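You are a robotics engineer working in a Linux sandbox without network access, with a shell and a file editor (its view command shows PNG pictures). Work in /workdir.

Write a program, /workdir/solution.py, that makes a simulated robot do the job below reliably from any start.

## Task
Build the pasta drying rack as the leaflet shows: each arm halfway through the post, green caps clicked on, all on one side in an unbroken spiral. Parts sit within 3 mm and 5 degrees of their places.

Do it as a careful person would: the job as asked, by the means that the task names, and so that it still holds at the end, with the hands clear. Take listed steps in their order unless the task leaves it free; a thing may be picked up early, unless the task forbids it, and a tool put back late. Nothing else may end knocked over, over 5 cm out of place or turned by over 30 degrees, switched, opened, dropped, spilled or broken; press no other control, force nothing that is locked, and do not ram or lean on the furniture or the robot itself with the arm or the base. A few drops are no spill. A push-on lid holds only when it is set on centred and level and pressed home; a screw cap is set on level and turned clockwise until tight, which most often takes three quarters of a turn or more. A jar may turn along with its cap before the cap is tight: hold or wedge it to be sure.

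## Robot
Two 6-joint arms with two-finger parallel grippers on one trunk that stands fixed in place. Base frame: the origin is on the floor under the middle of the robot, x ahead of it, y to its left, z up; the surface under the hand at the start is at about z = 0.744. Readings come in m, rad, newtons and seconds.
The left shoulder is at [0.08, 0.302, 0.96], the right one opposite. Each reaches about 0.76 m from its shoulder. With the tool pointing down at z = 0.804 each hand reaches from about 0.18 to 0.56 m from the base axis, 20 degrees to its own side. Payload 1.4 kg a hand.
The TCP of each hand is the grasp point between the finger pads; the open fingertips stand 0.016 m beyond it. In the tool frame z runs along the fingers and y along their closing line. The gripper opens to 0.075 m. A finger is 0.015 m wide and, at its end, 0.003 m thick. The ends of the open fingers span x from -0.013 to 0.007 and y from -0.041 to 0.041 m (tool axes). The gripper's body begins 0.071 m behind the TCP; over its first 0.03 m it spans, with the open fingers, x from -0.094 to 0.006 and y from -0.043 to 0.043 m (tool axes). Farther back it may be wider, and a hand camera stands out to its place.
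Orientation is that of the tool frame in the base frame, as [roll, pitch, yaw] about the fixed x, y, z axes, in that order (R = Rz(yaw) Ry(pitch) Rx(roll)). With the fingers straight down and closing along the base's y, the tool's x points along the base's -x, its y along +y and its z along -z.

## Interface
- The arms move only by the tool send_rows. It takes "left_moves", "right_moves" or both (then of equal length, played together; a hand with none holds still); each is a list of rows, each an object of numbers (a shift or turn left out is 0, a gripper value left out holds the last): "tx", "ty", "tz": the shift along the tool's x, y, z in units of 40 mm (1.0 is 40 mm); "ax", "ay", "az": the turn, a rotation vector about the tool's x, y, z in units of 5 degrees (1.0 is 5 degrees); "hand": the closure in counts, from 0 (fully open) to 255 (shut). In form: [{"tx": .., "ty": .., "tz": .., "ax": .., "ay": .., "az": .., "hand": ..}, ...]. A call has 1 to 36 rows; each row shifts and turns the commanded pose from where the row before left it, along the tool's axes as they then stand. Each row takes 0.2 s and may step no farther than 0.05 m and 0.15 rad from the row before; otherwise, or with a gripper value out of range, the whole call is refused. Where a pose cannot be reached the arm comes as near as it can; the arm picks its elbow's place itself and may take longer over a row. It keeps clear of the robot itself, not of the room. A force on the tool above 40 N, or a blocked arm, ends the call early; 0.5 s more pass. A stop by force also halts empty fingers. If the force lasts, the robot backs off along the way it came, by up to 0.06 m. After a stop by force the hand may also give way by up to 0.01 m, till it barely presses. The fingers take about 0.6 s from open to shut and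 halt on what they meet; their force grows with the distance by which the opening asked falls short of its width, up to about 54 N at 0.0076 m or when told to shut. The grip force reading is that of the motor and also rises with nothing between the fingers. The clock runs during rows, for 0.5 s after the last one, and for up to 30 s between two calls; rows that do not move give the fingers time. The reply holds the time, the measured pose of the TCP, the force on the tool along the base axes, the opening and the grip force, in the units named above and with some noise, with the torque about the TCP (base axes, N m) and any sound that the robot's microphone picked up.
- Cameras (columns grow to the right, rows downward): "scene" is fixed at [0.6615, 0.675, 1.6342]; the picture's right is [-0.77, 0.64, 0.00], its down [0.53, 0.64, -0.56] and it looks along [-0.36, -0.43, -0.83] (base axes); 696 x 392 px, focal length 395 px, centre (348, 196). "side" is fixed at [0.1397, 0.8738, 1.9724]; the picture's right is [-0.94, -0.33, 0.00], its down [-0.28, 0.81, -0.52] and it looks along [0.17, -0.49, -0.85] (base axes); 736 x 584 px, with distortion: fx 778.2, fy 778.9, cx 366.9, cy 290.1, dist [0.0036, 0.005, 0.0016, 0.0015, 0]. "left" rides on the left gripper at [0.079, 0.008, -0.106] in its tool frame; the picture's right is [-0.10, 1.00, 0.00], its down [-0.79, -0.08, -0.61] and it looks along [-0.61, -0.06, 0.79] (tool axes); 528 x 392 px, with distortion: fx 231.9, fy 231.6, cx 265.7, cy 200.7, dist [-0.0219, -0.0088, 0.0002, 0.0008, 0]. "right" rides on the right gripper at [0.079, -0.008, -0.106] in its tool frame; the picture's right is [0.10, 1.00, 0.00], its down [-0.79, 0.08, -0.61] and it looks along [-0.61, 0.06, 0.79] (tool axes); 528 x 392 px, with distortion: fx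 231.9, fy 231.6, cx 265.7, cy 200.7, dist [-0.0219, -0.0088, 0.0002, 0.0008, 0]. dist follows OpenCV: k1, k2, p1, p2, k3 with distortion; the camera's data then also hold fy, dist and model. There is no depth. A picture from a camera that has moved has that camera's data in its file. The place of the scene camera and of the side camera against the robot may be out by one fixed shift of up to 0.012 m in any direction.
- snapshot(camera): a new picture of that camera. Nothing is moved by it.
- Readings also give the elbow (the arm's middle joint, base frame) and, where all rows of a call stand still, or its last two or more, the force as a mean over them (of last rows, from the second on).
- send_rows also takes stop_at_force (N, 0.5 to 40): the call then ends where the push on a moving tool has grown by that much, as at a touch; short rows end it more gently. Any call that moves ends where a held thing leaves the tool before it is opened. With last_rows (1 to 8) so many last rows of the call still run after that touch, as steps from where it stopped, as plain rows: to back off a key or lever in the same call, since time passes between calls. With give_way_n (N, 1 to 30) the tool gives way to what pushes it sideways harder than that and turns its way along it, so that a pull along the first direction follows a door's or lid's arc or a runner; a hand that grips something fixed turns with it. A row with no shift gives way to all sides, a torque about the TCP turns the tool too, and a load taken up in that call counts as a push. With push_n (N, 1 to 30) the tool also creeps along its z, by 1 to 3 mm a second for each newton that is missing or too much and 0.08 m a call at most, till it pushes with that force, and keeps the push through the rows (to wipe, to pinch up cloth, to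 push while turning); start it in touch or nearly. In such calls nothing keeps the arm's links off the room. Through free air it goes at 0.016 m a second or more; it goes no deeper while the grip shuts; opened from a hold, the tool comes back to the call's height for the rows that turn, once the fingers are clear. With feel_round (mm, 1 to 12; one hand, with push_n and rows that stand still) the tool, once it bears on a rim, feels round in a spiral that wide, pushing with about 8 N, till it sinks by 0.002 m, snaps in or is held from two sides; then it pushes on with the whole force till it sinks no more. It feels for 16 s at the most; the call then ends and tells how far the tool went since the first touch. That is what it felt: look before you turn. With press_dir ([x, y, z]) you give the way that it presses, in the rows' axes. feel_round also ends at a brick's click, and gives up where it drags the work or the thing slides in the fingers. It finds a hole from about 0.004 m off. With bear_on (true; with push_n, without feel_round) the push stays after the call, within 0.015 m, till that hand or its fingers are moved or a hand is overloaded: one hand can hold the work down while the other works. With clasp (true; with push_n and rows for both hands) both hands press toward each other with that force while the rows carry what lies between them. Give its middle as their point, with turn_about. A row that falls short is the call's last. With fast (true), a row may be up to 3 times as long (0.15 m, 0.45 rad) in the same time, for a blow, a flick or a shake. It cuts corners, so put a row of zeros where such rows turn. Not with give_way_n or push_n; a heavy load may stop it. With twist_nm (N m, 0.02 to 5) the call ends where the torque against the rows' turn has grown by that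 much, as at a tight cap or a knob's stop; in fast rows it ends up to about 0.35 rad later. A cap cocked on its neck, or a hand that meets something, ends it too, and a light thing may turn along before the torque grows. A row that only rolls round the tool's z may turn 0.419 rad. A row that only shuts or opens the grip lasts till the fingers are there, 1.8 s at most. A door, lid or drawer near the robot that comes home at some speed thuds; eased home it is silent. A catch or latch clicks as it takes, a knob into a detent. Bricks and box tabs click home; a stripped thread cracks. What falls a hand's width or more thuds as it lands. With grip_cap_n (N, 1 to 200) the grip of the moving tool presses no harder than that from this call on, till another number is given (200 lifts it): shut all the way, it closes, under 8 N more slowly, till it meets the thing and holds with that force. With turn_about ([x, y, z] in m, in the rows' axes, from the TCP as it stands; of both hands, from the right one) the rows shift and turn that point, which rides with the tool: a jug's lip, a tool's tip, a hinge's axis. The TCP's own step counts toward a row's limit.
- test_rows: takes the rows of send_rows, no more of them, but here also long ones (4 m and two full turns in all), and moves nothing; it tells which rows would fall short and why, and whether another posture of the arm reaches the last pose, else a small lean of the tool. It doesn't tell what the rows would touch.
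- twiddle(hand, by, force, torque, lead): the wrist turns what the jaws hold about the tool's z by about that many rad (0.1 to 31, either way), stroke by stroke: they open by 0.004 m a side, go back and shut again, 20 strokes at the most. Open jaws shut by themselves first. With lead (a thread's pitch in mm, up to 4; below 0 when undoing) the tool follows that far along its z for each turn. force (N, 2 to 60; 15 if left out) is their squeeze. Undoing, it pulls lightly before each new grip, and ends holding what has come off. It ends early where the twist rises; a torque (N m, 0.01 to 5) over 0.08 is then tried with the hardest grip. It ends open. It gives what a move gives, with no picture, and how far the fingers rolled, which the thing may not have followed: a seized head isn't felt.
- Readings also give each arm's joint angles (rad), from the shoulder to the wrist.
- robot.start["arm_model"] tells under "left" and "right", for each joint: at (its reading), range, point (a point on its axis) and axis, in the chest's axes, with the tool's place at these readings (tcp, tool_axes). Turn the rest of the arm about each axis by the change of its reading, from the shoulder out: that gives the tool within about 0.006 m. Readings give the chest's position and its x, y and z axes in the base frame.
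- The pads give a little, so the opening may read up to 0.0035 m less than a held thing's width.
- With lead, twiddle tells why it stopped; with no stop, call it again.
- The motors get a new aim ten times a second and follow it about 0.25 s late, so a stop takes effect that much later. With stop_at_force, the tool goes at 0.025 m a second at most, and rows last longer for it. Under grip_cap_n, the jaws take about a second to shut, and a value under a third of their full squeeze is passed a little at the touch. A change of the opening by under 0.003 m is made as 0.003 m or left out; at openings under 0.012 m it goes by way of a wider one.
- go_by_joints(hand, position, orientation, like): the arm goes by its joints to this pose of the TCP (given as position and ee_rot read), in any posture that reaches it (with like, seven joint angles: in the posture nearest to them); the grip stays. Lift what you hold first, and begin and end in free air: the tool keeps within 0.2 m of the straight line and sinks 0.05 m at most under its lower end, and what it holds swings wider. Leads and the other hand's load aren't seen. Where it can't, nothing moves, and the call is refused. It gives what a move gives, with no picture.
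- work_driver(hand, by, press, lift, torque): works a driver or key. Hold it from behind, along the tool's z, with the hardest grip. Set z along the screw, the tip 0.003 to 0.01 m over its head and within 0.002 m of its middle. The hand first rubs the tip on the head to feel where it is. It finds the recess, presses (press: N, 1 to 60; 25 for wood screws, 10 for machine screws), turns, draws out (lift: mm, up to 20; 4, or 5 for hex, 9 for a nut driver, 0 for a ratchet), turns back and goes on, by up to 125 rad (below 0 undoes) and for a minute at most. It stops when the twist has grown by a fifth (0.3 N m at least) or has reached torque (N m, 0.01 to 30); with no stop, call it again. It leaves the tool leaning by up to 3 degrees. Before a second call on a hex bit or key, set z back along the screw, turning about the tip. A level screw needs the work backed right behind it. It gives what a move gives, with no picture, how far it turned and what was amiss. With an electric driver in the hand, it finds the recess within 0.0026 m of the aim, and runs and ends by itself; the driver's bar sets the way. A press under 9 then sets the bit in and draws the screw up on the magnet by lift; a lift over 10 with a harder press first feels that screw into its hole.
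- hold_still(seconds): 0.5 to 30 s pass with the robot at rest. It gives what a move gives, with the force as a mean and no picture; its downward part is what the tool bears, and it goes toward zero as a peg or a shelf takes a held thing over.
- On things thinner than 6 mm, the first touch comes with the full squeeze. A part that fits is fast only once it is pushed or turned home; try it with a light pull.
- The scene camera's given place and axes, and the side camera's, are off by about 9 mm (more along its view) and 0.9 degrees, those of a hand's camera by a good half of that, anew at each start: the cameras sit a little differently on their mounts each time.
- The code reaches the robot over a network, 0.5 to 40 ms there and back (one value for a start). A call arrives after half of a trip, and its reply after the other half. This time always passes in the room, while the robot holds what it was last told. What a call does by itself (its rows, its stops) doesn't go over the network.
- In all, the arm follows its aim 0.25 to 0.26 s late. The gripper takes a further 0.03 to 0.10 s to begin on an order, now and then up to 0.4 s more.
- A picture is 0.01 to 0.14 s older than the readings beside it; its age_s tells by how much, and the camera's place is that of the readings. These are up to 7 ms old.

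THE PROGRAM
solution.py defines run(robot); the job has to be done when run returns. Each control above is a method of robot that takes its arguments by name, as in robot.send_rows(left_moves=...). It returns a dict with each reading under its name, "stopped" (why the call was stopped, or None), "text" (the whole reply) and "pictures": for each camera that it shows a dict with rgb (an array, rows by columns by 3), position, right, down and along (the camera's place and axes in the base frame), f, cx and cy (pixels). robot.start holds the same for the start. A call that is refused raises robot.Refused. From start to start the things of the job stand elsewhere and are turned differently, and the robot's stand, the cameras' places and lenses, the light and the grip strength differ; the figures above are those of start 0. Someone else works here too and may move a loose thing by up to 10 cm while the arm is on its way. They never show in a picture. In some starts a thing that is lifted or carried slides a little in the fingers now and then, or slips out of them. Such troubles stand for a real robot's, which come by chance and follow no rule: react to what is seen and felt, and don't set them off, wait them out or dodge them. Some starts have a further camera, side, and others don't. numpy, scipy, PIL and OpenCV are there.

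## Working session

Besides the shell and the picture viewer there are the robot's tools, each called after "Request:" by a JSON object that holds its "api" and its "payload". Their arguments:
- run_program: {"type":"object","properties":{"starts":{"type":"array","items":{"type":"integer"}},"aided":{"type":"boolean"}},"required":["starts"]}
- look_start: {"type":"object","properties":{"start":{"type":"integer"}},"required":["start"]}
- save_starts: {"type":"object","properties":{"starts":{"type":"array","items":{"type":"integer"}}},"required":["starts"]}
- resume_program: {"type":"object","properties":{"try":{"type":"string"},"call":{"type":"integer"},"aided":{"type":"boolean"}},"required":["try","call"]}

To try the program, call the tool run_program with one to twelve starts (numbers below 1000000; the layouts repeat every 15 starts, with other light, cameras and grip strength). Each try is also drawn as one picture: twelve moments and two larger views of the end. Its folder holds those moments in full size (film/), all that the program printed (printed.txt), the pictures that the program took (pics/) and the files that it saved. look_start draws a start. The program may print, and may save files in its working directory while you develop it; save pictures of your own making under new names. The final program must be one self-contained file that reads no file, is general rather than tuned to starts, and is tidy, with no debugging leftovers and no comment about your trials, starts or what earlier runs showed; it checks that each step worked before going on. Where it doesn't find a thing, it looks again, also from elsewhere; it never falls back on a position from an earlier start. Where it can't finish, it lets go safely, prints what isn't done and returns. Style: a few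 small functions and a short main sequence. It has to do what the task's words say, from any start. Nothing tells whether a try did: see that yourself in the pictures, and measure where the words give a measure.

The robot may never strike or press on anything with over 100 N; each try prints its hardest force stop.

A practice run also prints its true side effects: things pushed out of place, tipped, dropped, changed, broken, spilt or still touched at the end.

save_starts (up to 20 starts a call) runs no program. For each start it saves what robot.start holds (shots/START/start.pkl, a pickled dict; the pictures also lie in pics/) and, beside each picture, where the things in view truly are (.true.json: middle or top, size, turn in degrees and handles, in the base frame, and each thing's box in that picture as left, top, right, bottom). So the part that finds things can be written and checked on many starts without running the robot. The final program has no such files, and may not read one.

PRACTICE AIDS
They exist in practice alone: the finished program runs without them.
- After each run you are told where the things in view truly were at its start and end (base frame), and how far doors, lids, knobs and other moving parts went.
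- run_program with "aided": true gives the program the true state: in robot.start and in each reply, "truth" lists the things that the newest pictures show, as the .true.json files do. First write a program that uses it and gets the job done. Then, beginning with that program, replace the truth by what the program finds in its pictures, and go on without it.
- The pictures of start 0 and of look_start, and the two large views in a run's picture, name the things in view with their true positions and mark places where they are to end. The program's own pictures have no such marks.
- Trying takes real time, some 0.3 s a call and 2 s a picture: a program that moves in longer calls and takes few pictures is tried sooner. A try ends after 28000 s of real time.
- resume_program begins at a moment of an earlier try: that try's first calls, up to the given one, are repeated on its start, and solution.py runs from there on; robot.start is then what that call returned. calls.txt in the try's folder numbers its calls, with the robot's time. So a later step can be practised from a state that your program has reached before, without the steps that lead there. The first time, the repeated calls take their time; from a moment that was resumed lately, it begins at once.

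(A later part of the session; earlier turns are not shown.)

```bash
cd /workdir && python3 -c "
import pickle,json,glob
import numpy as np
for s in range(15):
    d=pickle.load(open(f'shots/{s}/start.pkl','rb'))
    th={}
    for f in glob.glob(f'shots/{s}/pics/*.true.json'):
        for t in json.load(open(f))['things']:
            th[(t['name'],tuple(t['centre']))]=t
    print('=====',s,list(d['pictures']),d['left_position'],d['left_ee_rot'],d['right_position'],d['right_ee_rot'],d['chest position'],d['chest axes'])
    print(d['pictures']['scene']['position'],d['pictures']['scene']['f'],d['pictures']['left']['f'],d['pictures']['left']['rgb'].shape,d['pictures']['scene']['rgb'].shape, d['arm_model']['left']['point'][0], d['arm_model']['right']['point'][0])
    for k in sorted(th):
        t=th[k]; print('  ',t['name'],t['centre'],t['size'],t['yaw'],t['tilt'],t['foot_top_z'], {a:b for a,b in t.items() if a not in ('name','centre','size','yaw','tilt','foot_top_z','box')} or '')
"
```

```text
===== 0 ['scene', 'right', 'left', 'side'] [0.3394, 0.3267, 0.9775] [3.138, -0.002, -3.142] [0.2714, 0.0005, 0.9769] [3.14, -0.007, -3.136] [-0.0, -0.0, 0.9599] [[1.0, 0.0, 0.0], [0.0, 1.0, 0.0], [0.0, 0.0, 1.0]]
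[0.6615 0.675  1.6342] 395.3 231.9 (392, 528, 3) (392, 696, 3) [0.06, 0.3, -0.0409] [0.06, -0.3, -0.0409]
   arm end cap [0.322, 0.543, 0.755] [0.02, 0.02, 0.022] -92.0 0 [0.744, 0.766] 
   arm end cap [0.418, 0.414, 0.755] [0.02, 0.02, 0.022] -100.0 0 [0.744, 0.766] 
   arm end cap [0.436, 0.46, 0.755] [0.02, 0.02, 0.022] -40.0 0 [0.744, 0.766] 
   arm end cap [0.492, 0.413, 0.755] [0.02, 0.02, 0.022] -110.0 0 [0.744, 0.766] 
   arm end cap [0.532, 0.529, 0.755] [0.02, 0.02, 0.022] 78.0 0 [0.744, 0.766] 
   arm end cap [0.568, 0.252, 0.755] [0.02, 0.02, 0.022] 35.0 0 [0.744, 0.766] 
   dowel rest [0.407, -0.168, 0.754] [0.253, 0.19, 0.02] -76.0 0 [0.744, 0.764] 
   drying rack arm [0.377, -0.06, 0.764] [0.02, 0.02, 0.272] -76.0 90 [0.753, 0.774] 
   drying rack arm [0.388, -0.104, 0.764] [0.02, 0.02, 0.272] -76.0 90 [0.753, 0.774] 
   drying rack arm [0.398, -0.147, 0.764] [0.02, 0.02, 0.272] -76.0 90 [0.753, 0.774] 
   drying rack arm [0.409, -0.192, 0.764] [0.02, 0.02, 0.272] -76.0 90 [0.753, 0.774] 
   drying rack arm [0.419, -0.235, 0.764] [0.02, 0.02, 0.272] -76.0 90 [0.753, 0.774] 
   drying rack arm [0.43, -0.278, 0.764] [0.02, 0.02, 0.272] -76.0 90 [0.753, 0.774] 
   drying rack base [0.411, 0.176, 0.762] [0.2, 0.2, 0.036] -17.0 0 [0.744, 0.78] 
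   drying rack post [0.414, 0.342, 0.777] [0.038, 0.038, 0.295] -95.0 90 [0.757, 0.796] 
   post rest [0.424, 0.341, 0.76] [0.054, 0.18, 0.033] -95.0 0 [0.744, 0.777] 
===== 1 ['scene', 'right', 'left', 'side'] [0.3129, 0.1157, 0.9736] [-3.131, 0.005, 3.138] [0.25, -0.4809, 0.973] [-3.131, -0.003, 3.14] [0.0002, 0.0001, 0.9601] [[1.0, -0.0005, 0.0], [0.0005, 1.0, 0.0], [0.0, 0.0, 1.0]]
[0.6289 0.9588 1.6458] 538.5 231.9 (392, 528, 3) (392, 696, 3) [0.06, 0.3, -0.0409] [0.06, -0.3, -0.0409]
   arm end cap [0.278, 0.054, 0.751] [0.02, 0.02, 0.022] -65.0 0 [0.74, 0.762] 
   arm end cap [0.403, 0.265, 0.751] [0.02, 0.02, 0.022] -6.0 0 [0.74, 0.762] 
   arm end cap [0.486, 0.299, 0.751] [0.02, 0.02, 0.022] 74.0 0 [0.74, 0.762] 
   arm end cap [0.552, 0.29, 0.751] [0.02, 0.02, 0.022] -41.0 0 [0.74, 0.762] 
   arm end cap [0.593, 0.21, 0.751] [0.02, 0.02, 0.022] -97.0 0 [0.74, 0.762] 
   arm end cap [0.624, 0.331, 0.751] [0.02, 0.02, 0.022] -95.0 0 [0.74, 0.762] 
   dowel rest [0.511, -0.368, 0.75] [0.253, 0.19, 0.02] -105.0 0 [0.74, 0.76] 
   drying rack arm [0.479, -0.475, 0.76] [0.02, 0.02, 0.272] -105.0 90 [0.749, 0.771] 
   drying rack arm [0.49, -0.432, 0.76] [0.02, 0.02, 0.272] -105.0 90 [0.749, 0.771] 
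   drying rack arm [0.501, -0.389, 0.76] [0.02, 0.02, 0.272] -105.0 90 [0.749, 0.771] 
   drying rack arm [0.513, -0.345, 0.76] [0.02, 0.02, 0.272] -105.0 90 [0.749, 0.771] 
   drying rack arm [0.524, -0.302, 0.76] [0.02, 0.02, 0.272] -105.0 90 [0.749, 0.771] 
   drying rack arm [0.535, -0.258, 0.76] [0.02, 0.02, 0.272] -105.0 90 [0.749, 0.771] 
   drying rack base [0.481, -0.048, 0.758] [0.2, 0.2, 0.036] -155.0 0 [0.74, 0.776] 
   drying rack post [0.406, 0.14, 0.773] [0.038, 0.038, 0.295] -87.0 90 [0.753, 0.792] 
   post rest [0.415, 0.14, 0.756] [0.054, 0.18, 0.033] -87.0 0 [0.74, 0.773] 
===== 2 ['scene', 'right', 'left', 'side'] [0.3001, 0.1467, 0.9773] [-3.141, 0.001, 3.138] [0.2674, -0.453, 1.0037] [-3.129, 0.003, 3.14] [0.0002, 0.0, 0.9601] [[1.0, 0.0, 0.0], [0.0, 1.0, 0.0], [0.0, 0.0, 1.0]]
[-0.0095  0.9826  1.6033] 538.5 231.9 (392, 528, 3) (392, 696, 3) [0.06, 0.3, -0.0409] [0.06, -0.3, -0.0409]
   arm end cap [0.426, 0.088, 0.755] [0.02, 0.02, 0.022] -4.0 0 [0.744, 0.766] 
   arm end cap [0.447, 0.181, 0.755] [0.02, 0.02, 0.022] 39.0 0 [0.744, 0.766] 
   arm end cap [0.458, 0.428, 0.755] [0.02, 0.02, 0.022] -79.0 0 [0.744, 0.766] 
   arm end cap [0.562, 0.329, 0.755] [0.02, 0.02, 0.022] -153.0 0 [0.744, 0.766] 
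   arm end cap [0.597, 0.189, 0.755] [0.02, 0.02, 0.022] 119.0 0 [0.744, 0.766] 
   arm end cap [0.626, 0.328, 0.755] [0.02, 0.02, 0.022] -48.0 0 [0.744, 0.766] 
   drying rack arm [0.602, -0.121, 0.764] [0.02, 0.02, 0.272] -81.0 90 [0.753, 0.774] 
   drying rack arm [0.609, -0.166, 0.764] [0.02, 0.02, 0.272] -81.0 90 [0.753, 0.774] 
   drying rack arm [0.616, -0.209, 0.764] [0.02, 0.02, 0.272] -81.0 90 [0.753, 0.774] 
   drying rack arm [0.624, -0.254, 0.764] [0.02, 0.02, 0.272] -81.0 90 [0.753, 0.774] 
   drying rack arm [0.631, -0.298, 0.764] [0.02, 0.02, 0.272] -81.0 90 [0.753, 0.774] 
   drying rack arm [0.638, -0.342, 0.764] [0.02, 0.02, 0.272] -81.0 90 [0.753, 0.774] 
   drying rack base [0.566, 0.045, 0.762] [0.2, 0.2, 0.036] 1.0 0 [0.744, 0.78] 
   drying rack post [0.525, 0.253, 0.777] [0.038, 0.038, 0.295] -86.0 90 [0.757, 0.796] 
   post rest [0.535, 0.253, 0.76] [0.054, 0.18, 0.033] -86.0 0 [0.744, 0.777] 
   white burr ring [0.5, -0.636, 0.753] [0.034, 0.034, 0.018] -86.0 0 [0.744, 0.762] 
===== 3 ['scene', 'right', 'left', 'side'] [0.2989, 0.1492, 1.0261] [3.138, 0.002, 3.14] [0.2989, -0.1484, 0.9713] [3.136, 0.0, -3.14] [-0.0001, 0.0001, 0.9599] [[1.0, 0.0004, 0.0], [-0.0004, 1.0, 0.0], [0.0, 0.0, 1.0]]
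[-0.0306  0.9526  1.578 ] 538.5 231.9 (392, 528, 3) (392, 696, 3) [0.06, 0.3, -0.0409] [0.06, -0.3, -0.0409]
   arm end cap [0.304, 0.164, 0.748] [0.02, 0.02, 0.022] 86.0 0 [0.737, 0.759] 
   arm end cap [0.372, 0.407, 0.748] [0.02, 0.02, 0.022] 28.0 0 [0.737, 0.759] 
   arm end cap [0.443, 0.362, 0.748] [0.02, 0.02, 0.022] -179.0 0 [0.737, 0.759] 
   arm end cap [0.496, 0.31, 0.748] [0.02, 0.02, 0.022] -89.0 0 [0.737, 0.759] 
   arm end cap [0.556, 0.324, 0.748] [0.02, 0.02, 0.022] 138.0 0 [0.737, 0.759] 
   arm end cap [0.712, 0.296, 0.748] [0.02, 0.02, 0.022] 152.0 0 [0.737, 0.759] 
   dowel rest [0.406, -0.328, 0.747] [0.253, 0.19, 0.02] -94.0 0 [0.737, 0.757] 
   drying rack arm [0.394, -0.439, 0.757] [0.02, 0.02, 0.272] -94.0 90 [0.747, 0.768] 
   drying rack arm [0.397, -0.394, 0.757] [0.02, 0.02, 0.272] -94.0 90 [0.747, 0.768] 
   drying rack arm [0.401, -0.35, 0.757] [0.02, 0.02, 0.272] -94.0 90 [0.747, 0.768] 
   drying rack arm [0.404, -0.304, 0.757] [0.02, 0.02, 0.272] -94.0 90 [0.747, 0.768] 
   drying rack arm [0.408, -0.26, 0.757] [0.02, 0.02, 0.272] -94.0 90 [0.747, 0.768] 
   drying rack arm [0.411, -0.216, 0.757] [0.02, 0.02, 0.272] -94.0 90 [0.747, 0.768] 
   drying rack base [0.483, 0.0, 0.755] [0.2, 0.2, 0.036] -67.0 0 [0.737, 0.773] 
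   drying rack post [0.398, 0.228, 0.77] [0.038, 0.038, 0.295] -104.0 90 [0.751, 0.79] 
   post rest [0.408, 0.225, 0.754] [0.054, 0.18, 0.033] -104.0 0 [0.737, 0.77] 
===== 4 ['scene', 'right', 'left', 'side'] [0.237, 0.4903, 1.016] [3.124, 0.0, -3.138] [0.2838, -0.4321, 1.0215] [-3.128, 0.003, 3.138] [-0.0001, -0.0001, 0.9599] [[1.0, 0.0, 0.0], [0.0, 1.0, 0.0], [0.0, 0.0, 1.0]]
[0.2062 0.6383 1.6308] 538.5 231.9 (392, 528, 3) (392, 696, 3) [0.06, 0.3, -0.0409] [0.06, -0.3, -0.0409]
   arm end cap [0.341, 0.069, 0.759] [0.02, 0.02, 0.022] -68.0 0 [0.748, 0.77] 
   arm end cap [0.387, 0.38, 0.759] [0.02, 0.02, 0.022] 2.0 0 [0.748, 0.77] 
   arm end cap [0.389, 0.1, 0.759] [0.02, 0.02, 0.022] -164.0 0 [0.748, 0.77] 
   arm end cap [0.559, 0.363, 0.759] [0.02, 0.02, 0.022] -96.0 0 [0.748, 0.77] 
   arm end cap [0.706, 0.315, 0.759] [0.02, 0.02, 0.022] -142.0 0 [0.748, 0.77] 
   arm end cap [0.767, 0.36, 0.759] [0.02, 0.02, 0.022] -159.0 0 [0.748, 0.77] 
   brass grinder nut [0.46, -0.538, 0.757] [0.02, 0.02, 0.017] -92.0 0 [0.748, 0.765] 
   drying rack arm [0.481, -0.084, 0.768] [0.02, 0.02, 0.272] -86.0 90 [0.758, 0.779] 
   drying rack arm [0.484, -0.128, 0.768] [0.02, 0.02, 0.272] -86.0 90 [0.758, 0.779] 
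   drying rack arm [0.488, -0.172, 0.768] [0.02, 0.02, 0.272] -86.0 90 [0.758, 0.779] 
   drying rack arm [0.491, -0.218, 0.768] [0.02, 0.02, 0.272] -86.0 90 [0.758, 0.779] 
   drying rack arm [0.494, -0.262, 0.768] [0.02, 0.02, 0.272] -86.0 90 [0.758, 0.779] 
   drying rack arm [0.498, -0.307, 0.768] [0.02, 0.02, 0.272] -86.0 90 [0.758, 0.779] 
   drying rack base [0.555, 0.08, 0.766] [0.2, 0.2, 0.036] 93.0 0 [0.748, 0.784] 
   drying rack post [0.501, 0.245, 0.781] [0.038, 0.038, 0.295] -89.0 90 [0.762, 0.801] 
   white burr ring [0.377, -0.629, 0.757] [0.034, 0.034, 0.018] -92.0 0 [0.748, 0.766] 
===== 5 ['scene', 'right', 'left', 'side'] [0.2626, 0.4661, 1.0095] [3.128, 0.004, -3.139] [0.2638, -0.4624, 0.9799] [-3.128, -0.002, 3.14] [0.0001, -0.0001, 0.9601] [[1.0, 0.0004, 0.0], [-0.0004, 1.0, 0.0], [0.0, 0.0, 1.0]]
[0.2691 0.7164 1.5295] 408.8 231.9 (392, 528, 3) (392, 696, 3) [0.06, 0.3, -0.0409] [0.06, -0.3, -0.0409]
   arm end cap [0.455, 0.343, 0.759] [0.02, 0.02, 0.022] 169.0 0 [0.748, 0.77] 
   arm end cap [0.516, 0.432, 0.759] [0.02, 0.02, 0.022] -112.0 0 [0.748, 0.77] 
   arm end cap [0.582, 0.349, 0.759] [0.02, 0.02, 0.022] 80.0 0 [0.748, 0.77] 
   arm end cap [0.687, 0.384, 0.759] [0.02, 0.02, 0.022] -166.0 0 [0.748, 0.77] 
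   arm end cap [0.727, 0.285, 0.759] [0.02, 0.02, 0.022] -147.0 0 [0.748, 0.77] 
   arm end cap [0.768, 0.21, 0.759] [0.02, 0.02, 0.022] 112.0 0 [0.748, 0.77] 
   brass grinder nut [0.505, -0.591, 0.756] [0.02, 0.02, 0.017] -90.0 0 [0.748, 0.765] 
   drying rack arm [0.531, -0.462, 0.768] [0.02, 0.02, 0.272] -96.0 90 [0.757, 0.779] 
   drying rack arm [0.535, -0.417, 0.768] [0.02, 0.02, 0.272] -96.0 90 [0.757, 0.779] 
   drying rack arm [0.539, -0.373, 0.768] [0.02, 0.02, 0.272] -96.0 90 [0.757, 0.779] 
   drying rack arm [0.544, -0.327, 0.768] [0.02, 0.02, 0.272] -96.0 90 [0.757, 0.779] 
   drying rack arm [0.548, -0.283, 0.768] [0.02, 0.02, 0.272] -96.0 90 [0.757, 0.779] 
   drying rack arm [0.553, -0.238, 0.768] [0.02, 0.02, 0.272] -96.0 90 [0.757, 0.779] 
   drying rack base [0.565, 0.002, 0.766] [0.2, 0.2, 0.036] 15.0 0 [0.748, 0.784] 
   drying rack post [0.45, 0.227, 0.781] [0.038, 0.038, 0.295] -93.0 90 [0.761, 0.8] 
   white burr ring [0.426, -0.686, 0.757] [0.034, 0.034, 0.018] -90.0 0 [0.748, 0.766] 
===== 6 ['scene', 'right', 'left', 'side'] [0.2587, 0.4645, 0.9861] [3.133, -0.007, -3.141] [0.3183, -0.1013, 0.9639] [-3.14, 0.003, -3.138] [0.0002, -0.0, 0.96] [[1.0, 0.0002, 0.0], [-0.0002, 1.0, 0.0], [0.0, 0.0, 1.0]]
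[0.5087 0.8285 1.3786] 436.1 231.9 (392, 528, 3) (392, 696, 3) [0.06, 0.3, -0.0409] [0.06, -0.3, -0.0409]
   arm end cap [0.298, 0.436, 0.741] [0.02, 0.02, 0.022] 150.0 0 [0.73, 0.752] 
   arm end cap [0.308, -0.012, 0.741] [0.02, 0.02, 0.022] -134.0 0 [0.73, 0.752] 
   arm end cap [0.395, 0.432, 0.741] [0.02, 0.02, 0.022] -15.0 0 [0.73, 0.752] 
   arm end cap [0.456, 0.313, 0.741] [0.02, 0.02, 0.022] 57.0 0 [0.73, 0.752] 
   arm end cap [0.598, 0.309, 0.741] [0.02, 0.02, 0.022] -11.0 0 [0.73, 0.752] 
   arm end cap [0.599, 0.126, 0.741] [0.02, 0.02, 0.022] -176.0 0 [0.73, 0.752] 
   dowel rest [0.474, -0.273, 0.74] [0.253, 0.19, 0.02] -71.0 0 [0.73, 0.75] 
   drying rack arm [0.434, -0.168, 0.75] [0.02, 0.02, 0.272] -71.0 90 [0.74, 0.761] 
   drying rack arm [0.449, -0.211, 0.75] [0.02, 0.02, 0.272] -71.0 90 [0.74, 0.761] 
   drying rack arm [0.463, -0.252, 0.75] [0.02, 0.02, 0.272] -71.0 90 [0.74, 0.761] 
   drying rack arm [0.478, -0.296, 0.75] [0.02, 0.02, 0.272] -71.0 90 [0.74, 0.761] 
   drying rack arm [0.492, -0.337, 0.75] [0.02, 0.02, 0.272] -71.0 90 [0.74, 0.761] 
   drying rack arm [0.507, -0.38, 0.75] [0.02, 0.02, 0.272] -71.0 90 [0.74, 0.761] 
   drying rack base [0.465, 0.083, 0.748] [0.2, 0.2, 0.036] -172.0 0 [0.73, 0.766] 
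   drying rack post [0.424, 0.243, 0.763] [0.038, 0.038, 0.295] -84.0 90 [0.744, 0.783] 
   post rest [0.433, 0.244, 0.747] [0.054, 0.18, 0.033] -84.0 0 [0.73, 0.763] 
===== 7 ['scene', 'right', 'left', 'side'] [0.2753, 0.4431, 0.9771] [3.129, 0.003, -3.14] [0.2481, -0.4788, 0.9778] [-3.131, 0.003, 3.14] [0.0002, 0.0001, 0.9602] [[1.0, -0.0003, 0.0], [0.0003, 1.0, 0.0], [0.0, 0.0, 1.0]]
[0.0492 0.7399 1.888 ] 518.6 231.9 (392, 528, 3) (392, 696, 3) [0.06, 0.3, -0.0409] [0.06, -0.3, -0.0409]
   arm end cap [0.425, 0.26, 0.756] [0.02, 0.02, 0.022] 36.0 0 [0.745, 0.767] 
   arm end cap [0.426, 0.378, 0.756] [0.02, 0.02, 0.022] 28.0 0 [0.745, 0.767] 
   arm end cap [0.544, 0.243, 0.756] [0.02, 0.02, 0.022] -66.0 0 [0.745, 0.767] 
   arm end cap [0.611, 0.084, 0.756] [0.02, 0.02, 0.022] -45.0 0 [0.745, 0.767] 
   arm end cap [0.613, 0.389, 0.756] [0.02, 0.02, 0.022] 151.0 0 [0.745, 0.767] 
   arm end cap [0.696, 0.256, 0.756] [0.02, 0.02, 0.022] -148.0 0 [0.745, 0.767] 
   brass grinder nut [0.493, -0.631, 0.754] [0.02, 0.02, 0.017] -92.0 0 [0.745, 0.762] 
   drying rack arm [0.532, -0.264, 0.765] [0.02, 0.02, 0.272] -88.0 90 [0.755, 0.776] 
   drying rack arm [0.534, -0.309, 0.765] [0.02, 0.02, 0.272] -88.0 90 [0.755, 0.776] 
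   drying rack arm [0.536, -0.353, 0.765] [0.02, 0.02, 0.272] -88.0 90 [0.755, 0.776] 
   drying rack arm [0.537, -0.399, 0.765] [0.02, 0.02, 0.272] -88.0 90 [0.755, 0.776] 
   drying rack arm [0.539, -0.443, 0.765] [0.02, 0.02, 0.272] -88.0 90 [0.755, 0.776] 
   drying rack arm [0.541, -0.488, 0.765] [0.02, 0.02, 0.272] -88.0 90 [0.755, 0.776] 
   drying rack base [0.601, -0.087, 0.763] [0.2, 0.2, 0.036] 82.0 0 [0.745, 0.781] 
   drying rack post [0.531, 0.155, 0.778] [0.038, 0.038, 0.295] -88.0 90 [0.759, 0.798] 
   white burr ring [0.409, -0.722, 0.754] [0.034, 0.034, 0.018] -92.0 0 [0.745, 0.763] 
===== 8 ['scene', 'right', 'left', 'side'] [0.3009, 0.1426, 0.995] [-3.137, 0.0, 3.138] [0.319, -0.0959, 0.9735] [3.135, 0.0, 3.142] [-0.0, 0.0, 0.9601] [[1.0, 0.0, 0.0], [0.0, 1.0, 0.0], [0.0, 0.0, 1.0]]
[0.0736 0.6964 1.3827] 460.1 231.9 (392, 528, 3) (392, 696, 3) [0.06, 0.3, -0.0409] [0.06, -0.3, -0.0409]
   arm end cap [0.351, 0.031, 0.751] [0.02, 0.02, 0.022] 152.0 0 [0.74, 0.762] 
   arm end cap [0.386, 0.129, 0.751] [0.02, 0.02, 0.022] 108.0 0 [0.74, 0.762] 
   arm end cap [0.449, 0.444, 0.751] [0.02, 0.02, 0.022] -38.0 0 [0.74, 0.762] 
   arm end cap [0.527, 0.359, 0.751] [0.02, 0.02, 0.022] -62.0 0 [0.74, 0.762] 
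   arm end cap [0.643, 0.345, 0.751] [0.02, 0.02, 0.022] -11.0 0 [0.74, 0.762] 
   arm end cap [0.675, 0.295, 0.751] [0.02, 0.02, 0.022] -127.0 0 [0.74, 0.762] 
   dowel rest [0.482, -0.281, 0.75] [0.253, 0.19, 0.02] -98.0 0 [0.74, 0.76] 
   drying rack arm [0.463, -0.391, 0.76] [0.02, 0.02, 0.272] -98.0 90 [0.75, 0.771] 
   drying rack arm [0.469, -0.347, 0.76] [0.02, 0.02, 0.272] -98.0 90 [0.75, 0.771] 
   drying rack arm [0.475, -0.303, 0.76] [0.02, 0.02, 0.272] -98.0 90 [0.75, 0.771] 
   drying rack arm [0.481, -0.257, 0.76] [0.02, 0.02, 0.272] -98.0 90 [0.75, 0.771] 
   drying rack arm [0.487, -0.214, 0.76] [0.02, 0.02, 0.272] -98.0 90 [0.75, 0.771] 
   drying rack arm [0.493, -0.169, 0.76] [0.02, 0.02, 0.272] -98.0 90 [0.75, 0.771] 
   drying rack base [0.569, 0.054, 0.758] [0.2, 0.2, 0.036] 99.0 0 [0.74, 0.776] 
   drying rack post [0.404, 0.237, 0.773] [0.038, 0.038, 0.295] -96.0 90 [0.754, 0.793] 
   post rest [0.413, 0.236, 0.757] [0.054, 0.18, 0.033] -96.0 0 [0.74, 0.773] 
===== 9 ['scene', 'right', 'left', 'side'] [0.3142, 0.1115, 0.9693] [-3.134, 0.002, 3.14] [0.2386, -0.4887, 0.9678] [-3.126, 0.002, 3.14] [-0.0, 0.0, 0.9598] [[1.0, 0.0001, 0.0], [-0.0001, 1.0, 0.0], [0.0, 0.0, 1.0]]
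[ 0.7585 -0.0549  1.7842] 538.5 231.9 (392, 528, 3) (392, 696, 3) [0.06, 0.3, -0.0409] [0.06, -0.3, -0.0409]
   arm end cap [0.409, 0.122, 0.746] [0.02, 0.02, 0.022] 173.0 0 [0.735, 0.757] 
   arm end cap [0.438, 0.393, 0.746] [0.02, 0.02, 0.022] 170.0 0 [0.735, 0.757] 
   arm end cap [0.443, 0.303, 0.746] [0.02, 0.02, 0.022] 27.0 0 [0.735, 0.757] 
   arm end cap [0.477, 0.12, 0.746] [0.02, 0.02, 0.022] -157.0 0 [0.735, 0.757] 
   arm end cap [0.509, 0.327, 0.746] [0.02, 0.02, 0.022] -165.0 0 [0.735, 0.757] 
   arm end cap [0.526, 0.123, 0.746] [0.02, 0.02, 0.022] 166.0 0 [0.735, 0.757] 
   drying rack arm [0.555, -0.45, 0.755] [0.02, 0.02, 0.272] -94.0 90 [0.745, 0.766] 
   drying rack arm [0.558, -0.405, 0.755] [0.02, 0.02, 0.272] -94.0 90 [0.745, 0.766] 
   drying rack arm [0.562, -0.361, 0.755] [0.02, 0.02, 0.272] -94.0 90 [0.745, 0.766] 
   drying rack arm [0.565, -0.316, 0.755] [0.02, 0.02, 0.272] -94.0 90 [0.745, 0.766] 
   drying rack arm [0.569, -0.272, 0.755] [0.02, 0.02, 0.272] -94.0 90 [0.745, 0.766] 
   drying rack arm [0.572, -0.227, 0.755] [0.02, 0.02, 0.272] -94.0 90 [0.745, 0.766] 
   drying rack base [0.577, -0.007, 0.753] [0.2, 0.2, 0.036] 99.0 0 [0.735, 0.771] 
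   drying rack post [0.448, 0.198, 0.768] [0.038, 0.038, 0.295] -83.0 90 [0.749, 0.788] 
   post rest [0.458, 0.198, 0.752] [0.054, 0.18, 0.033] -83.0 0 [0.735, 0.768] 
   white burr ring [0.477, -0.686, 0.744] [0.034, 0.034, 0.018] -84.0 0 [0.735, 0.753] 
===== 10 ['scene', 'right', 'left', 'side'] [0.3208, 0.0947, 0.9715] [3.14, 0.007, 3.14] [0.3041, -0.1349, 0.9707] [3.14, -0.005, -3.136] [-0.0, -0.0001, 0.9598] [[1.0, 0.0002, 0.0], [-0.0002, 1.0, 0.0], [0.0, 0.0, 1.0]]
[0.0659 0.6644 1.3831] 538.5 231.9 (392, 528, 3) (392, 696, 3) [0.06, 0.3, -0.0409] [0.06, -0.3, -0.0409]
   arm end cap [0.302, 0.12, 0.754] [0.02, 0.02, 0.022] 20.0 0 [0.743, 0.765] 
   arm end cap [0.362, 0.113, 0.754] [0.02, 0.02, 0.022] -152.0 0 [0.743, 0.765] 
   arm end cap [0.426, 0.146, 0.754] [0.02, 0.02, 0.022] -21.0 0 [0.743, 0.765] 
   arm end cap [0.482, 0.384, 0.754] [0.02, 0.02, 0.022] -31.0 0 [0.743, 0.765] 
   arm end cap [0.504, 0.156, 0.754] [0.02, 0.02, 0.022] -161.0 0 [0.743, 0.765] 
   arm end cap [0.652, 0.273, 0.754] [0.02, 0.02, 0.022] -155.0 0 [0.743, 0.765] 
   dowel rest [0.415, -0.307, 0.753] [0.253, 0.19, 0.02] -77.0 0 [0.743, 0.763] 
   drying rack arm [0.386, -0.198, 0.763] [0.02, 0.02, 0.272] -77.0 90 [0.752, 0.773] 
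   drying rack arm [0.396, -0.242, 0.763] [0.02, 0.02, 0.272] -77.0 90 [0.752, 0.773] 
   drying rack arm [0.406, -0.285, 0.763] [0.02, 0.02, 0.272] -77.0 90 [0.752, 0.773] 
   drying rack arm [0.416, -0.33, 0.763] [0.02, 0.02, 0.272] -77.0 90 [0.752, 0.773] 
   drying rack arm [0.426, -0.373, 0.763] [0.02, 0.02, 0.272] -77.0 90 [0.752, 0.773] 
   drying rack arm [0.436, -0.417, 0.763] [0.02, 0.02, 0.272] -77.0 90 [0.752, 0.773] 
   drying rack base [0.493, -0.021, 0.761] [0.2, 0.2, 0.036] -91.0 0 [0.743, 0.779] 
   drying rack post [0.468, 0.266, 0.776] [0.038, 0.038, 0.295] -76.0 90 [0.756, 0.795] 
   post rest [0.478, 0.268, 0.759] [0.054, 0.18, 0.033] -76.0 0 [0.743, 0.776] 
===== 11 ['scene', 'right', 'left', 'side'] [0.2919, 0.4152, 0.9649] [3.131, 0.0, -3.138] [0.3034, -0.2509, 0.9665] [3.136, 0.0, -3.14] [0.0001, 0.0, 0.9601] [[1.0, -0.0001, 0.0], [0.0001, 1.0, 0.0], [0.0, 0.0, 1.0]]
[0.5992 0.6512 1.4792] 400.3 231.9 (392, 528, 3) (392, 696, 3) [0.06, 0.3, -0.0409] [0.06, -0.3, -0.0409]
   arm end cap [0.359, -0.01, 0.749] [0.02, 0.02, 0.022] -82.0 0 [0.738, 0.76] 
   arm end cap [0.398, 0.05, 0.749] [0.02, 0.02, 0.022] -100.0 0 [0.738, 0.76] 
   arm end cap [0.464, 0.241, 0.749] [0.02, 0.02, 0.022] 61.0 0 [0.738, 0.76] 
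   arm end cap [0.512, 0.242, 0.749] [0.02, 0.02, 0.022] -162.0 0 [0.738, 0.76] 
   arm end cap [0.672, 0.132, 0.749] [0.02, 0.02, 0.022] 11.0 0 [0.738, 0.76] 
   arm end cap [0.712, 0.256, 0.749] [0.02, 0.02, 0.022] -57.0 0 [0.738, 0.76] 
   dowel rest [0.434, -0.408, 0.748] [0.253, 0.19, 0.02] -89.0 0 [0.738, 0.758] 
   drying rack arm [0.429, -0.296, 0.758] [0.02, 0.02, 0.272] -89.0 90 [0.747, 0.769] 
   drying rack arm [0.43, -0.385, 0.758] [0.02, 0.02, 0.272] -89.0 90 [0.747, 0.769] 
   drying rack arm [0.43, -0.341, 0.758] [0.02, 0.02, 0.272] -89.0 90 [0.747, 0.769] 
   drying rack arm [0.431, -0.475, 0.758] [0.02, 0.02, 0.272] -89.0 90 [0.747, 0.769] 
   drying rack arm [0.431, -0.431, 0.758] [0.02, 0.02, 0.272] -89.0 90 [0.747, 0.769] 
   drying rack arm [0.432, -0.52, 0.758] [0.02, 0.02, 0.272] -89.0 90 [0.747, 0.769] 
   drying rack base [0.552, -0.078, 0.756] [0.2, 0.2, 0.036] -95.0 0 [0.738, 0.774] 
   drying rack post [0.451, 0.127, 0.771] [0.038, 0.038, 0.295] -104.0 90 [0.752, 0.79] 
   post rest [0.461, 0.125, 0.754] [0.054, 0.18, 0.033] -104.0 0 [0.738, 0.771] 
===== 12 ['scene', 'right', 'left', 'side'] [0.2816, 0.4322, 0.9697] [3.131, 0.0, -3.14] [0.2378, -0.4886, 1.0147] [-3.128, -0.002, 3.138] [-0.0, -0.0, 0.9601] [[1.0, -0.0002, 0.0], [0.0002, 1.0, 0.0], [0.0, 0.0, 1.0]]
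[0.1575 0.3988 1.7028] 469.3 231.9 (392, 528, 3) (392, 696, 3) [0.06, 0.3, -0.0409] [0.06, -0.3, -0.0409]
   arm end cap [0.407, 0.238, 0.753] [0.02, 0.02, 0.022] -174.0 0 [0.742, 0.764] 
   arm end cap [0.411, -0.08, 0.753] [0.02, 0.02, 0.022] 95.0 0 [0.742, 0.764] 
   arm end cap [0.446, -0.015, 0.753] [0.02, 0.02, 0.022] 31.0 0 [0.742, 0.764] 
   arm end cap [0.49, 0.267, 0.753] [0.02, 0.02, 0.022] 59.0 0 [0.742, 0.764] 
   arm end cap [0.547, 0.253, 0.753] [0.02, 0.02, 0.022] 156.0 0 [0.742, 0.764] 
   arm end cap [0.715, 0.241, 0.753] [0.02, 0.02, 0.022] -74.0 0 [0.742, 0.764] 
   dowel rest [0.562, -0.39, 0.752] [0.253, 0.19, 0.02] -102.0 0 [0.742, 0.762] 
   drying rack arm [0.535, -0.499, 0.762] [0.02, 0.02, 0.272] -102.0 90 [0.751, 0.772] 
   drying rack arm [0.545, -0.455, 0.762] [0.02, 0.02, 0.272] -102.0 90 [0.751, 0.772] 
   drying rack arm [0.554, -0.411, 0.762] [0.02, 0.02, 0.272] -102.0 90 [0.751, 0.772] 
   drying rack arm [0.563, -0.367, 0.762] [0.02, 0.02, 0.272] -102.0 90 [0.751, 0.772] 
   drying rack arm [0.572, -0.323, 0.762] [0.02, 0.02, 0.272] -102.0 90 [0.751, 0.772] 
   drying rack arm [0.581, -0.279, 0.762] [0.02, 0.02, 0.272] -102.0 90 [0.751, 0.772] 
   drying rack base [0.622, -0.093, 0.76] [0.2, 0.2, 0.036] -112.0 0 [0.742, 0.778] 
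   drying rack post [0.567, 0.128, 0.775] [0.038, 0.038, 0.295] -108.0 90 [0.755, 0.794] 
===== 13 ['scene', 'right', 'left', 'side'] [0.2002, 0.5205, 0.9805] [3.13, -0.004, -3.138] [0.3036, -0.3904, 0.9788] [-3.131, -0.004, -3.142] [-0.0001, 0.0, 0.96] [[1.0, -0.0004, 0.0], [0.0004, 1.0, 0.0], [0.0, 0.0, 1.0]]
[0.0945 0.0438 1.8484] 538.5 231.9 (392, 528, 3) (392, 696, 3) [0.06, 0.3, -0.0409] [0.06, -0.3, -0.0409]
   arm end cap [0.282, 0.627, 0.76] [0.02, 0.02, 0.022] -139.0 0 [0.749, 0.771] 
   arm end cap [0.373, 0.513, 0.76] [0.02, 0.02, 0.022] -99.0 0 [0.749, 0.771] 
   arm end cap [0.424, 0.51, 0.76] [0.02, 0.02, 0.022] -23.0 0 [0.749, 0.771] 
   arm end cap [0.574, 0.522, 0.76] [0.02, 0.02, 0.022] -84.0 0 [0.749, 0.771] 
   arm end cap [0.625, 0.472, 0.76] [0.02, 0.02, 0.022] 14.0 0 [0.749, 0.771] 
   arm end cap [0.637, 0.278, 0.76] [0.02, 0.02, 0.022] -92.0 0 [0.749, 0.771] 
   drying rack arm [0.48, 0.017, 0.769] [0.02, 0.02, 0.272] -74.0 90 [0.758, 0.779] 
   drying rack arm [0.492, -0.027, 0.769] [0.02, 0.02, 0.272] -74.0 90 [0.758, 0.779] 
   drying rack arm [0.504, -0.069, 0.769] [0.02, 0.02, 0.272] -74.0 90 [0.758, 0.779] 
   drying rack arm [0.517, -0.113, 0.769] [0.02, 0.02, 0.272] -74.0 90 [0.758, 0.779] 
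   drying rack arm [0.529, -0.156, 0.769] [0.02, 0.02, 0.272] -74.0 90 [0.758, 0.779] 
   drying rack arm [0.542, -0.199, 0.769] [0.02, 0.02, 0.272] -74.0 90 [0.758, 0.779] 
   drying rack base [0.463, 0.225, 0.767] [0.2, 0.2, 0.036] 54.0 0 [0.749, 0.785] 
   drying rack post [0.452, 0.413, 0.782] [0.038, 0.038, 0.295] -84.0 90 [0.762, 0.801] 
   grinder foot [0.424, -0.541, 0.76] [0.054, 0.054, 0.022] -86.0 0 [0.749, 0.771] 
   white burr ring [0.439, -0.455, 0.758] [0.034, 0.034, 0.018] -86.0 0 [0.749, 0.767] 
===== 14 ['scene', 'right', 'left', 'side'] [0.2593, 0.4643, 1.025] [3.124, 0.004, -3.138] [0.315, -0.1078, 0.9757] [3.136, 0.0, -3.14] [0.0001, 0.0001, 0.96] [[1.0, -0.0005, 0.0], [0.0005, 1.0, 0.0], [0.0, 0.0, 1.0]]
[0.3952 0.7677 1.484 ] 425.7 231.9 (392, 528, 3) (392, 696, 3) [0.06, 0.3, -0.0409] [0.06, -0.3, -0.0409]
   arm end cap [0.38, -0.06, 0.758] [0.02, 0.02, 0.022] 8.0 0 [0.747, 0.769] 
   arm end cap [0.402, 0.112, 0.758] [0.02, 0.02, 0.022] -133.0 0 [0.747, 0.769] 
   arm end cap [0.454, 0.41, 0.758] [0.02, 0.02, 0.022] 47.0 0 [0.747, 0.769] 
   arm end cap [0.479, 0.313, 0.758] [0.02, 0.02, 0.022] 139.0 0 [0.747, 0.769] 
   arm end cap [0.594, 0.287, 0.758] [0.02, 0.02, 0.022] 110.0 0 [0.747, 0.769] 
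   arm end cap [0.658, 0.35, 0.758] [0.02, 0.02, 0.022] -179.0 0 [0.747, 0.769] 
   dowel rest [0.5, -0.357, 0.757] [0.253, 0.19, 0.02] -113.0 0 [0.747, 0.767] 
   drying rack arm [0.453, -0.458, 0.767] [0.02, 0.02, 0.272] -113.0 90 [0.757, 0.778] 
   drying rack arm [0.47, -0.417, 0.767] [0.02, 0.02, 0.272] -113.0 90 [0.757, 0.778] 
   drying rack arm [0.488, -0.376, 0.767] [0.02, 0.02, 0.272] -113.0 90 [0.757, 0.778] 
   drying rack arm [0.505, -0.334, 0.767] [0.02, 0.02, 0.272] -113.0 90 [0.757, 0.778] 
   drying rack arm [0.523, -0.294, 0.767] [0.02, 0.02, 0.272] -113.0 90 [0.757, 0.778] 
   drying rack arm [0.54, -0.252, 0.767] [0.02, 0.02, 0.272] -113.0 90 [0.757, 0.778] 
   drying rack base [0.558, 0.009, 0.765] [0.2, 0.2, 0.036] -94.0 0 [0.747, 0.783] 
   drying rack post [0.501, 0.203, 0.78] [0.038, 0.038, 0.295] -76.0 90 [0.761, 0.8] 
   post rest [0.511, 0.205, 0.764] [0.054, 0.18, 0.033] -76.0 0 [0.747, 0.78] 
```

```bash
cd /workdir && mkdir -p tmp && python3 -c "
import cv2, numpy as np
im=cv2.imread('shots/0/pics/000_side.png')
c=im[30:350,40:300]
cv2.imwrite('tmp/a.png',cv2.resize(c,None,fx=4,fy=4,interpolation=cv2.INTER_CUBIC))
ims=[cv2.resize(cv2.imread(f'shots/{s}/pics/000_scene.png'),(640,360)) for s in range(15)]
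cv2.imwrite('tmp/b.png',np.vstack([np.hstack(ims[i*3:i*3+3]) for i in range(5)]))
"
```

```text
(no output)
```

View /workdir/tmp/a.png

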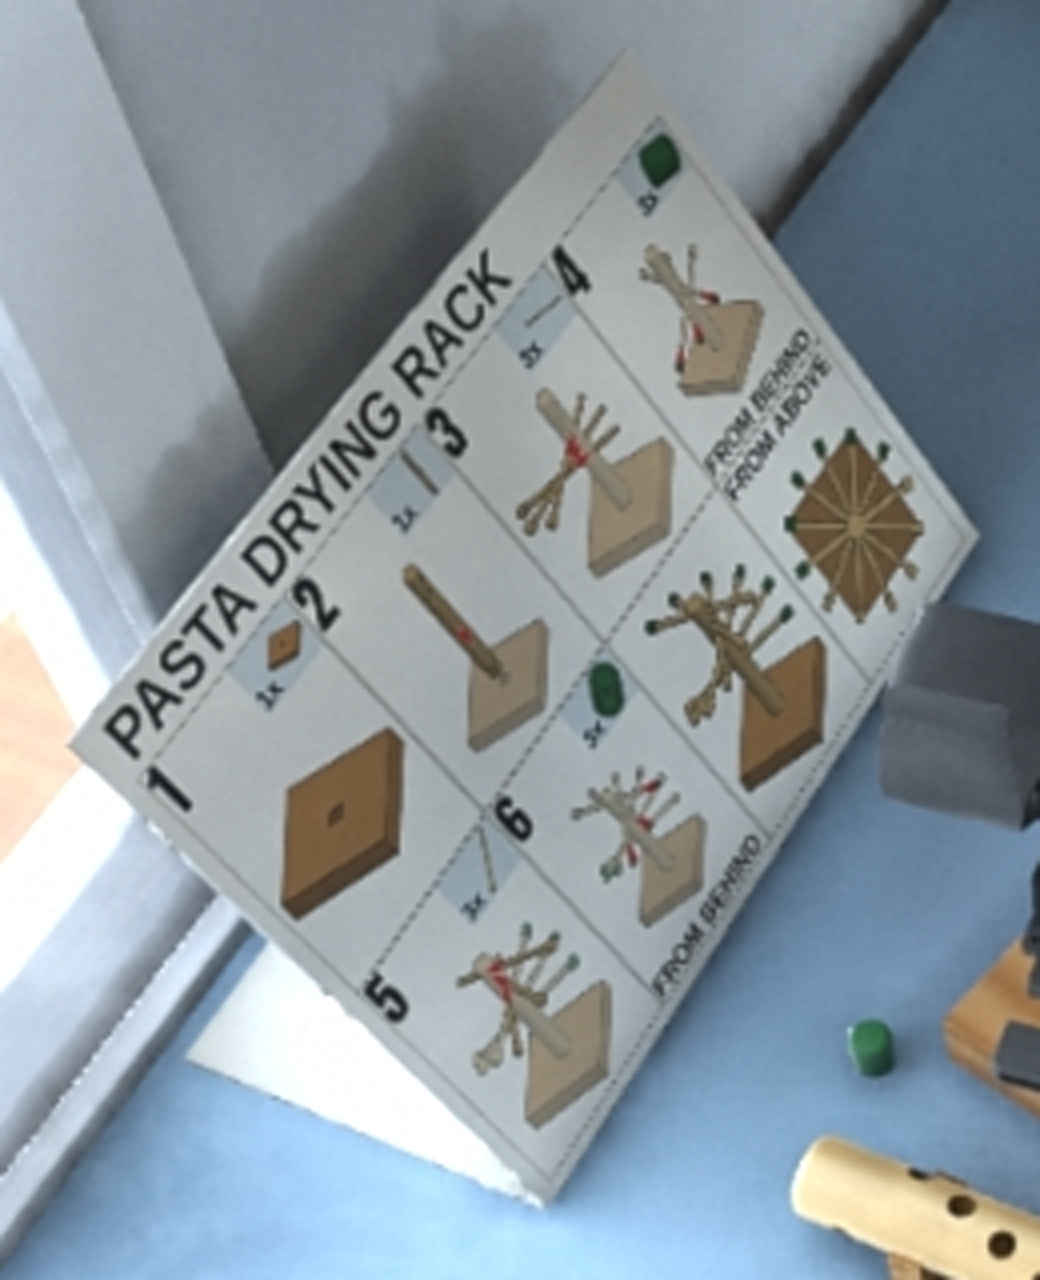

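View /workdir/tmp/b.png

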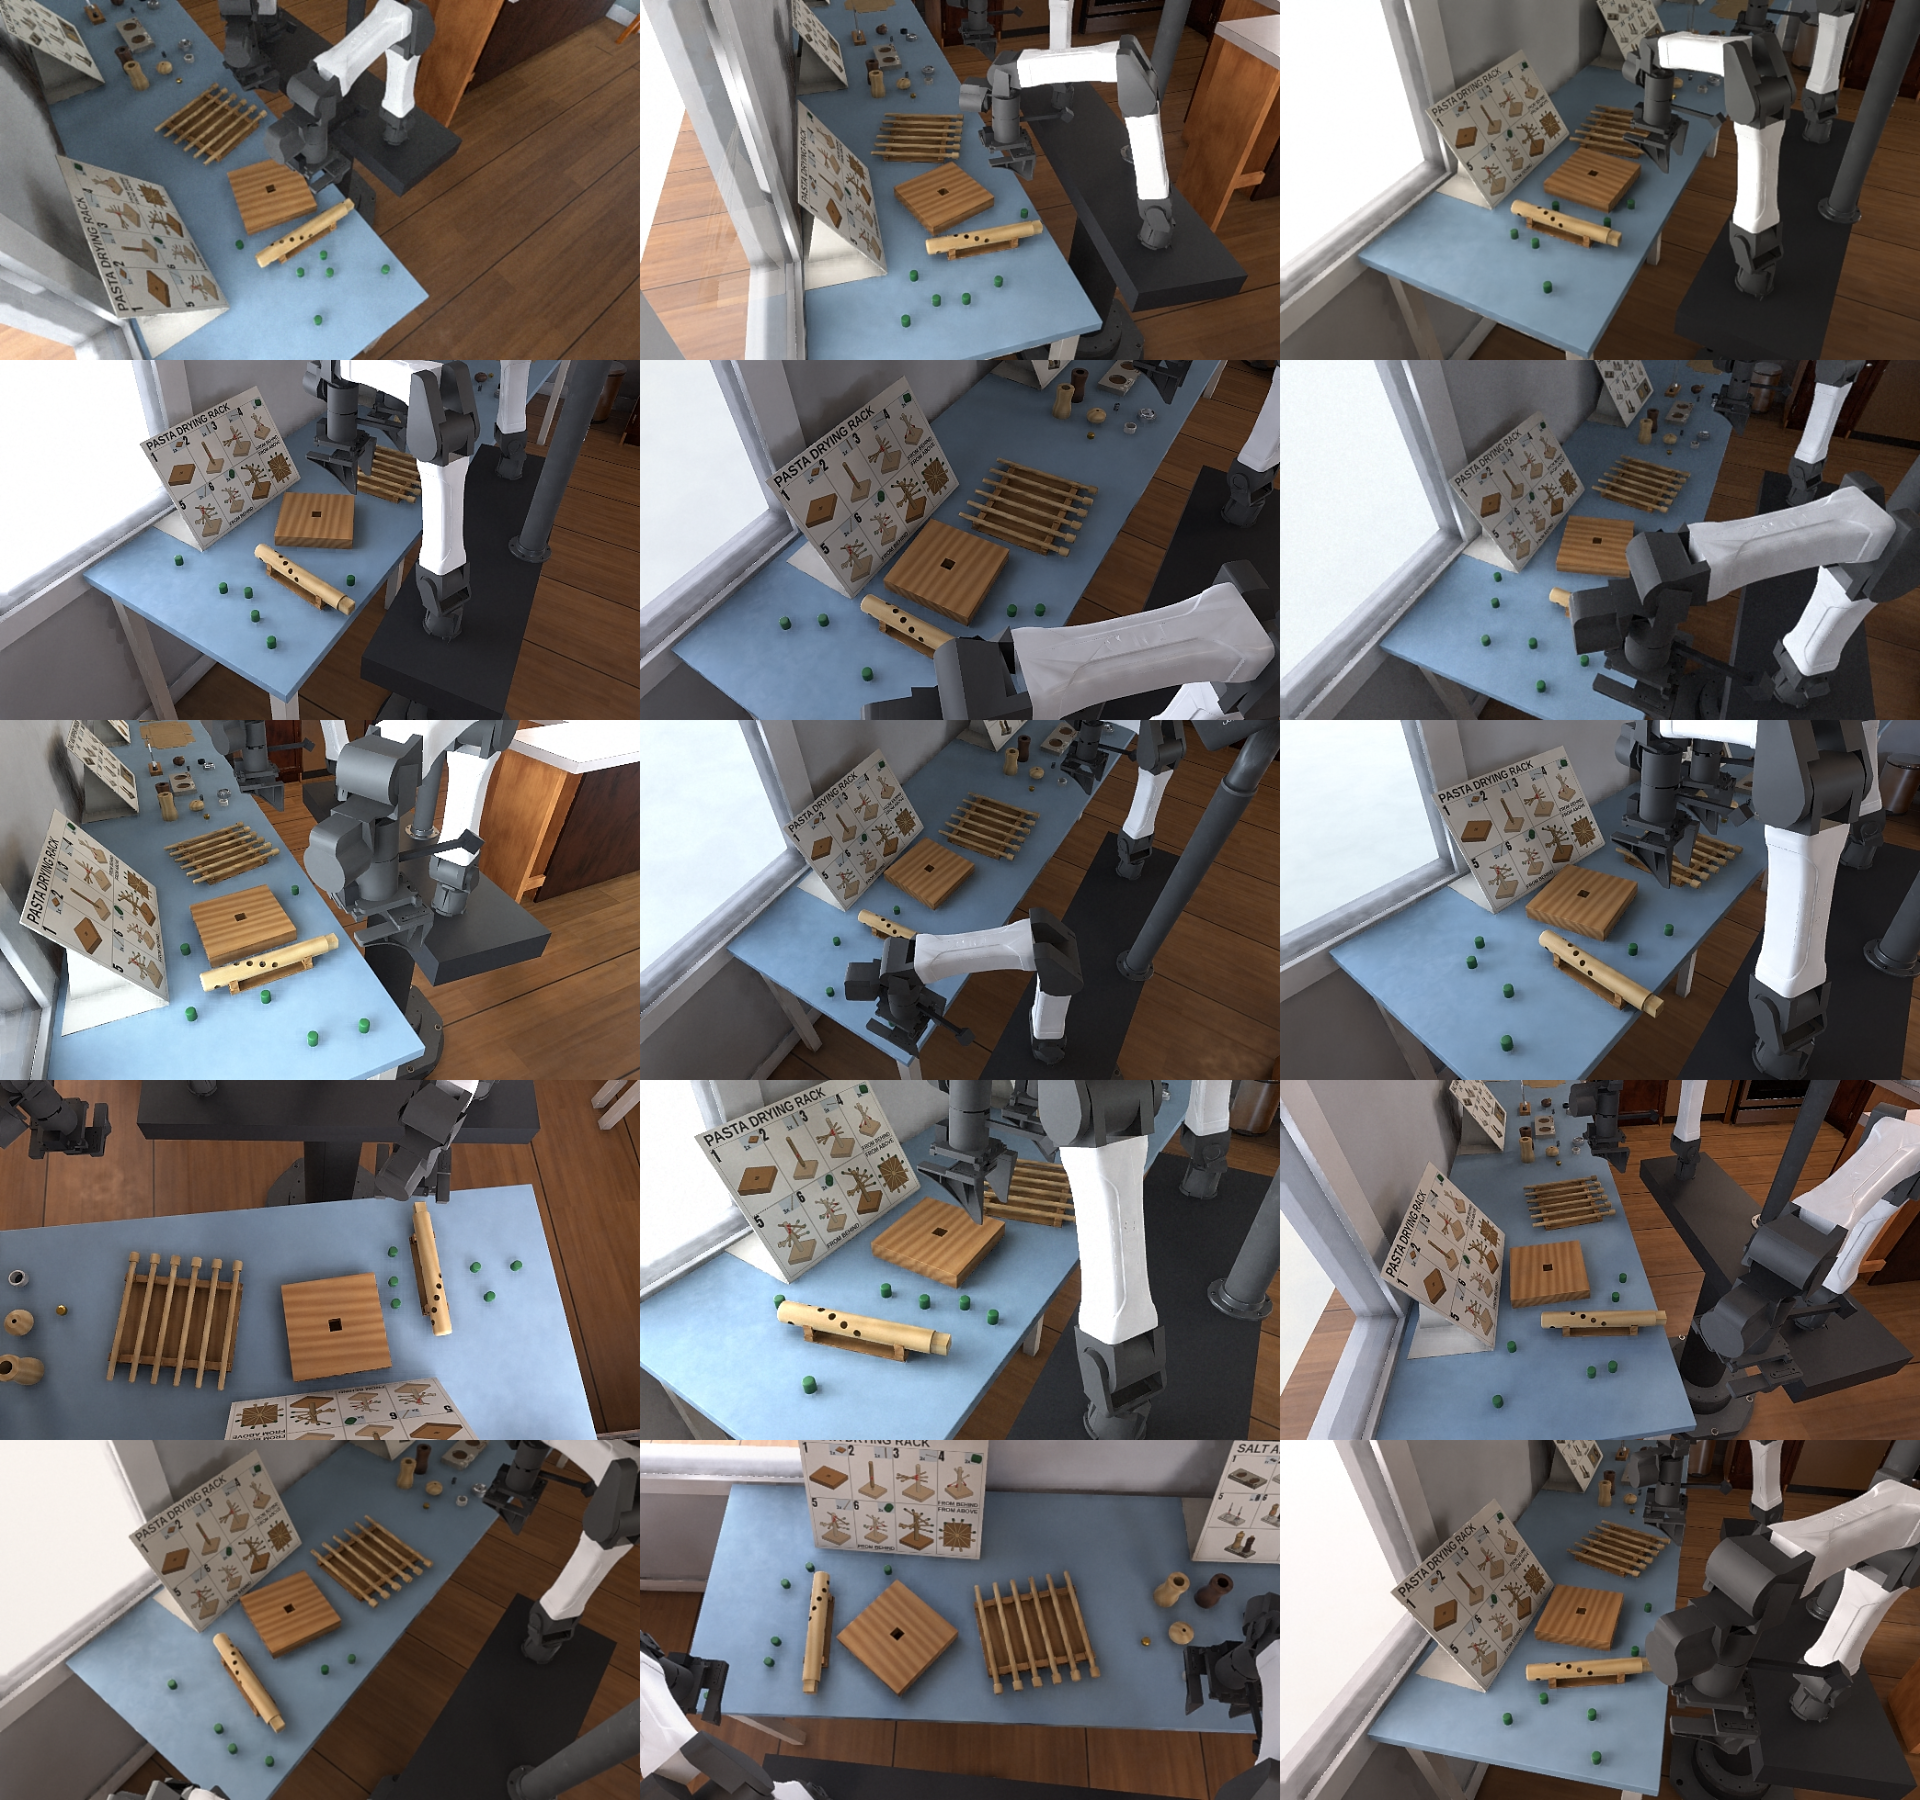

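```bash
cd /workdir && python3 -c "
import cv2, numpy as np
a=cv2.imread('shots/9/pics/000_scene.png')[110:370,100:600]
b=cv2.imread('shots/10/pics/000_scene.png')[0:340,30:530]
cv2.imwrite('tmp/a.png',cv2.resize(np.vstack([a,b]),None,fx=2.6,fy=2.6,interpolation=cv2.INTER_CUBIC))
"
```

```text
(no output)
```

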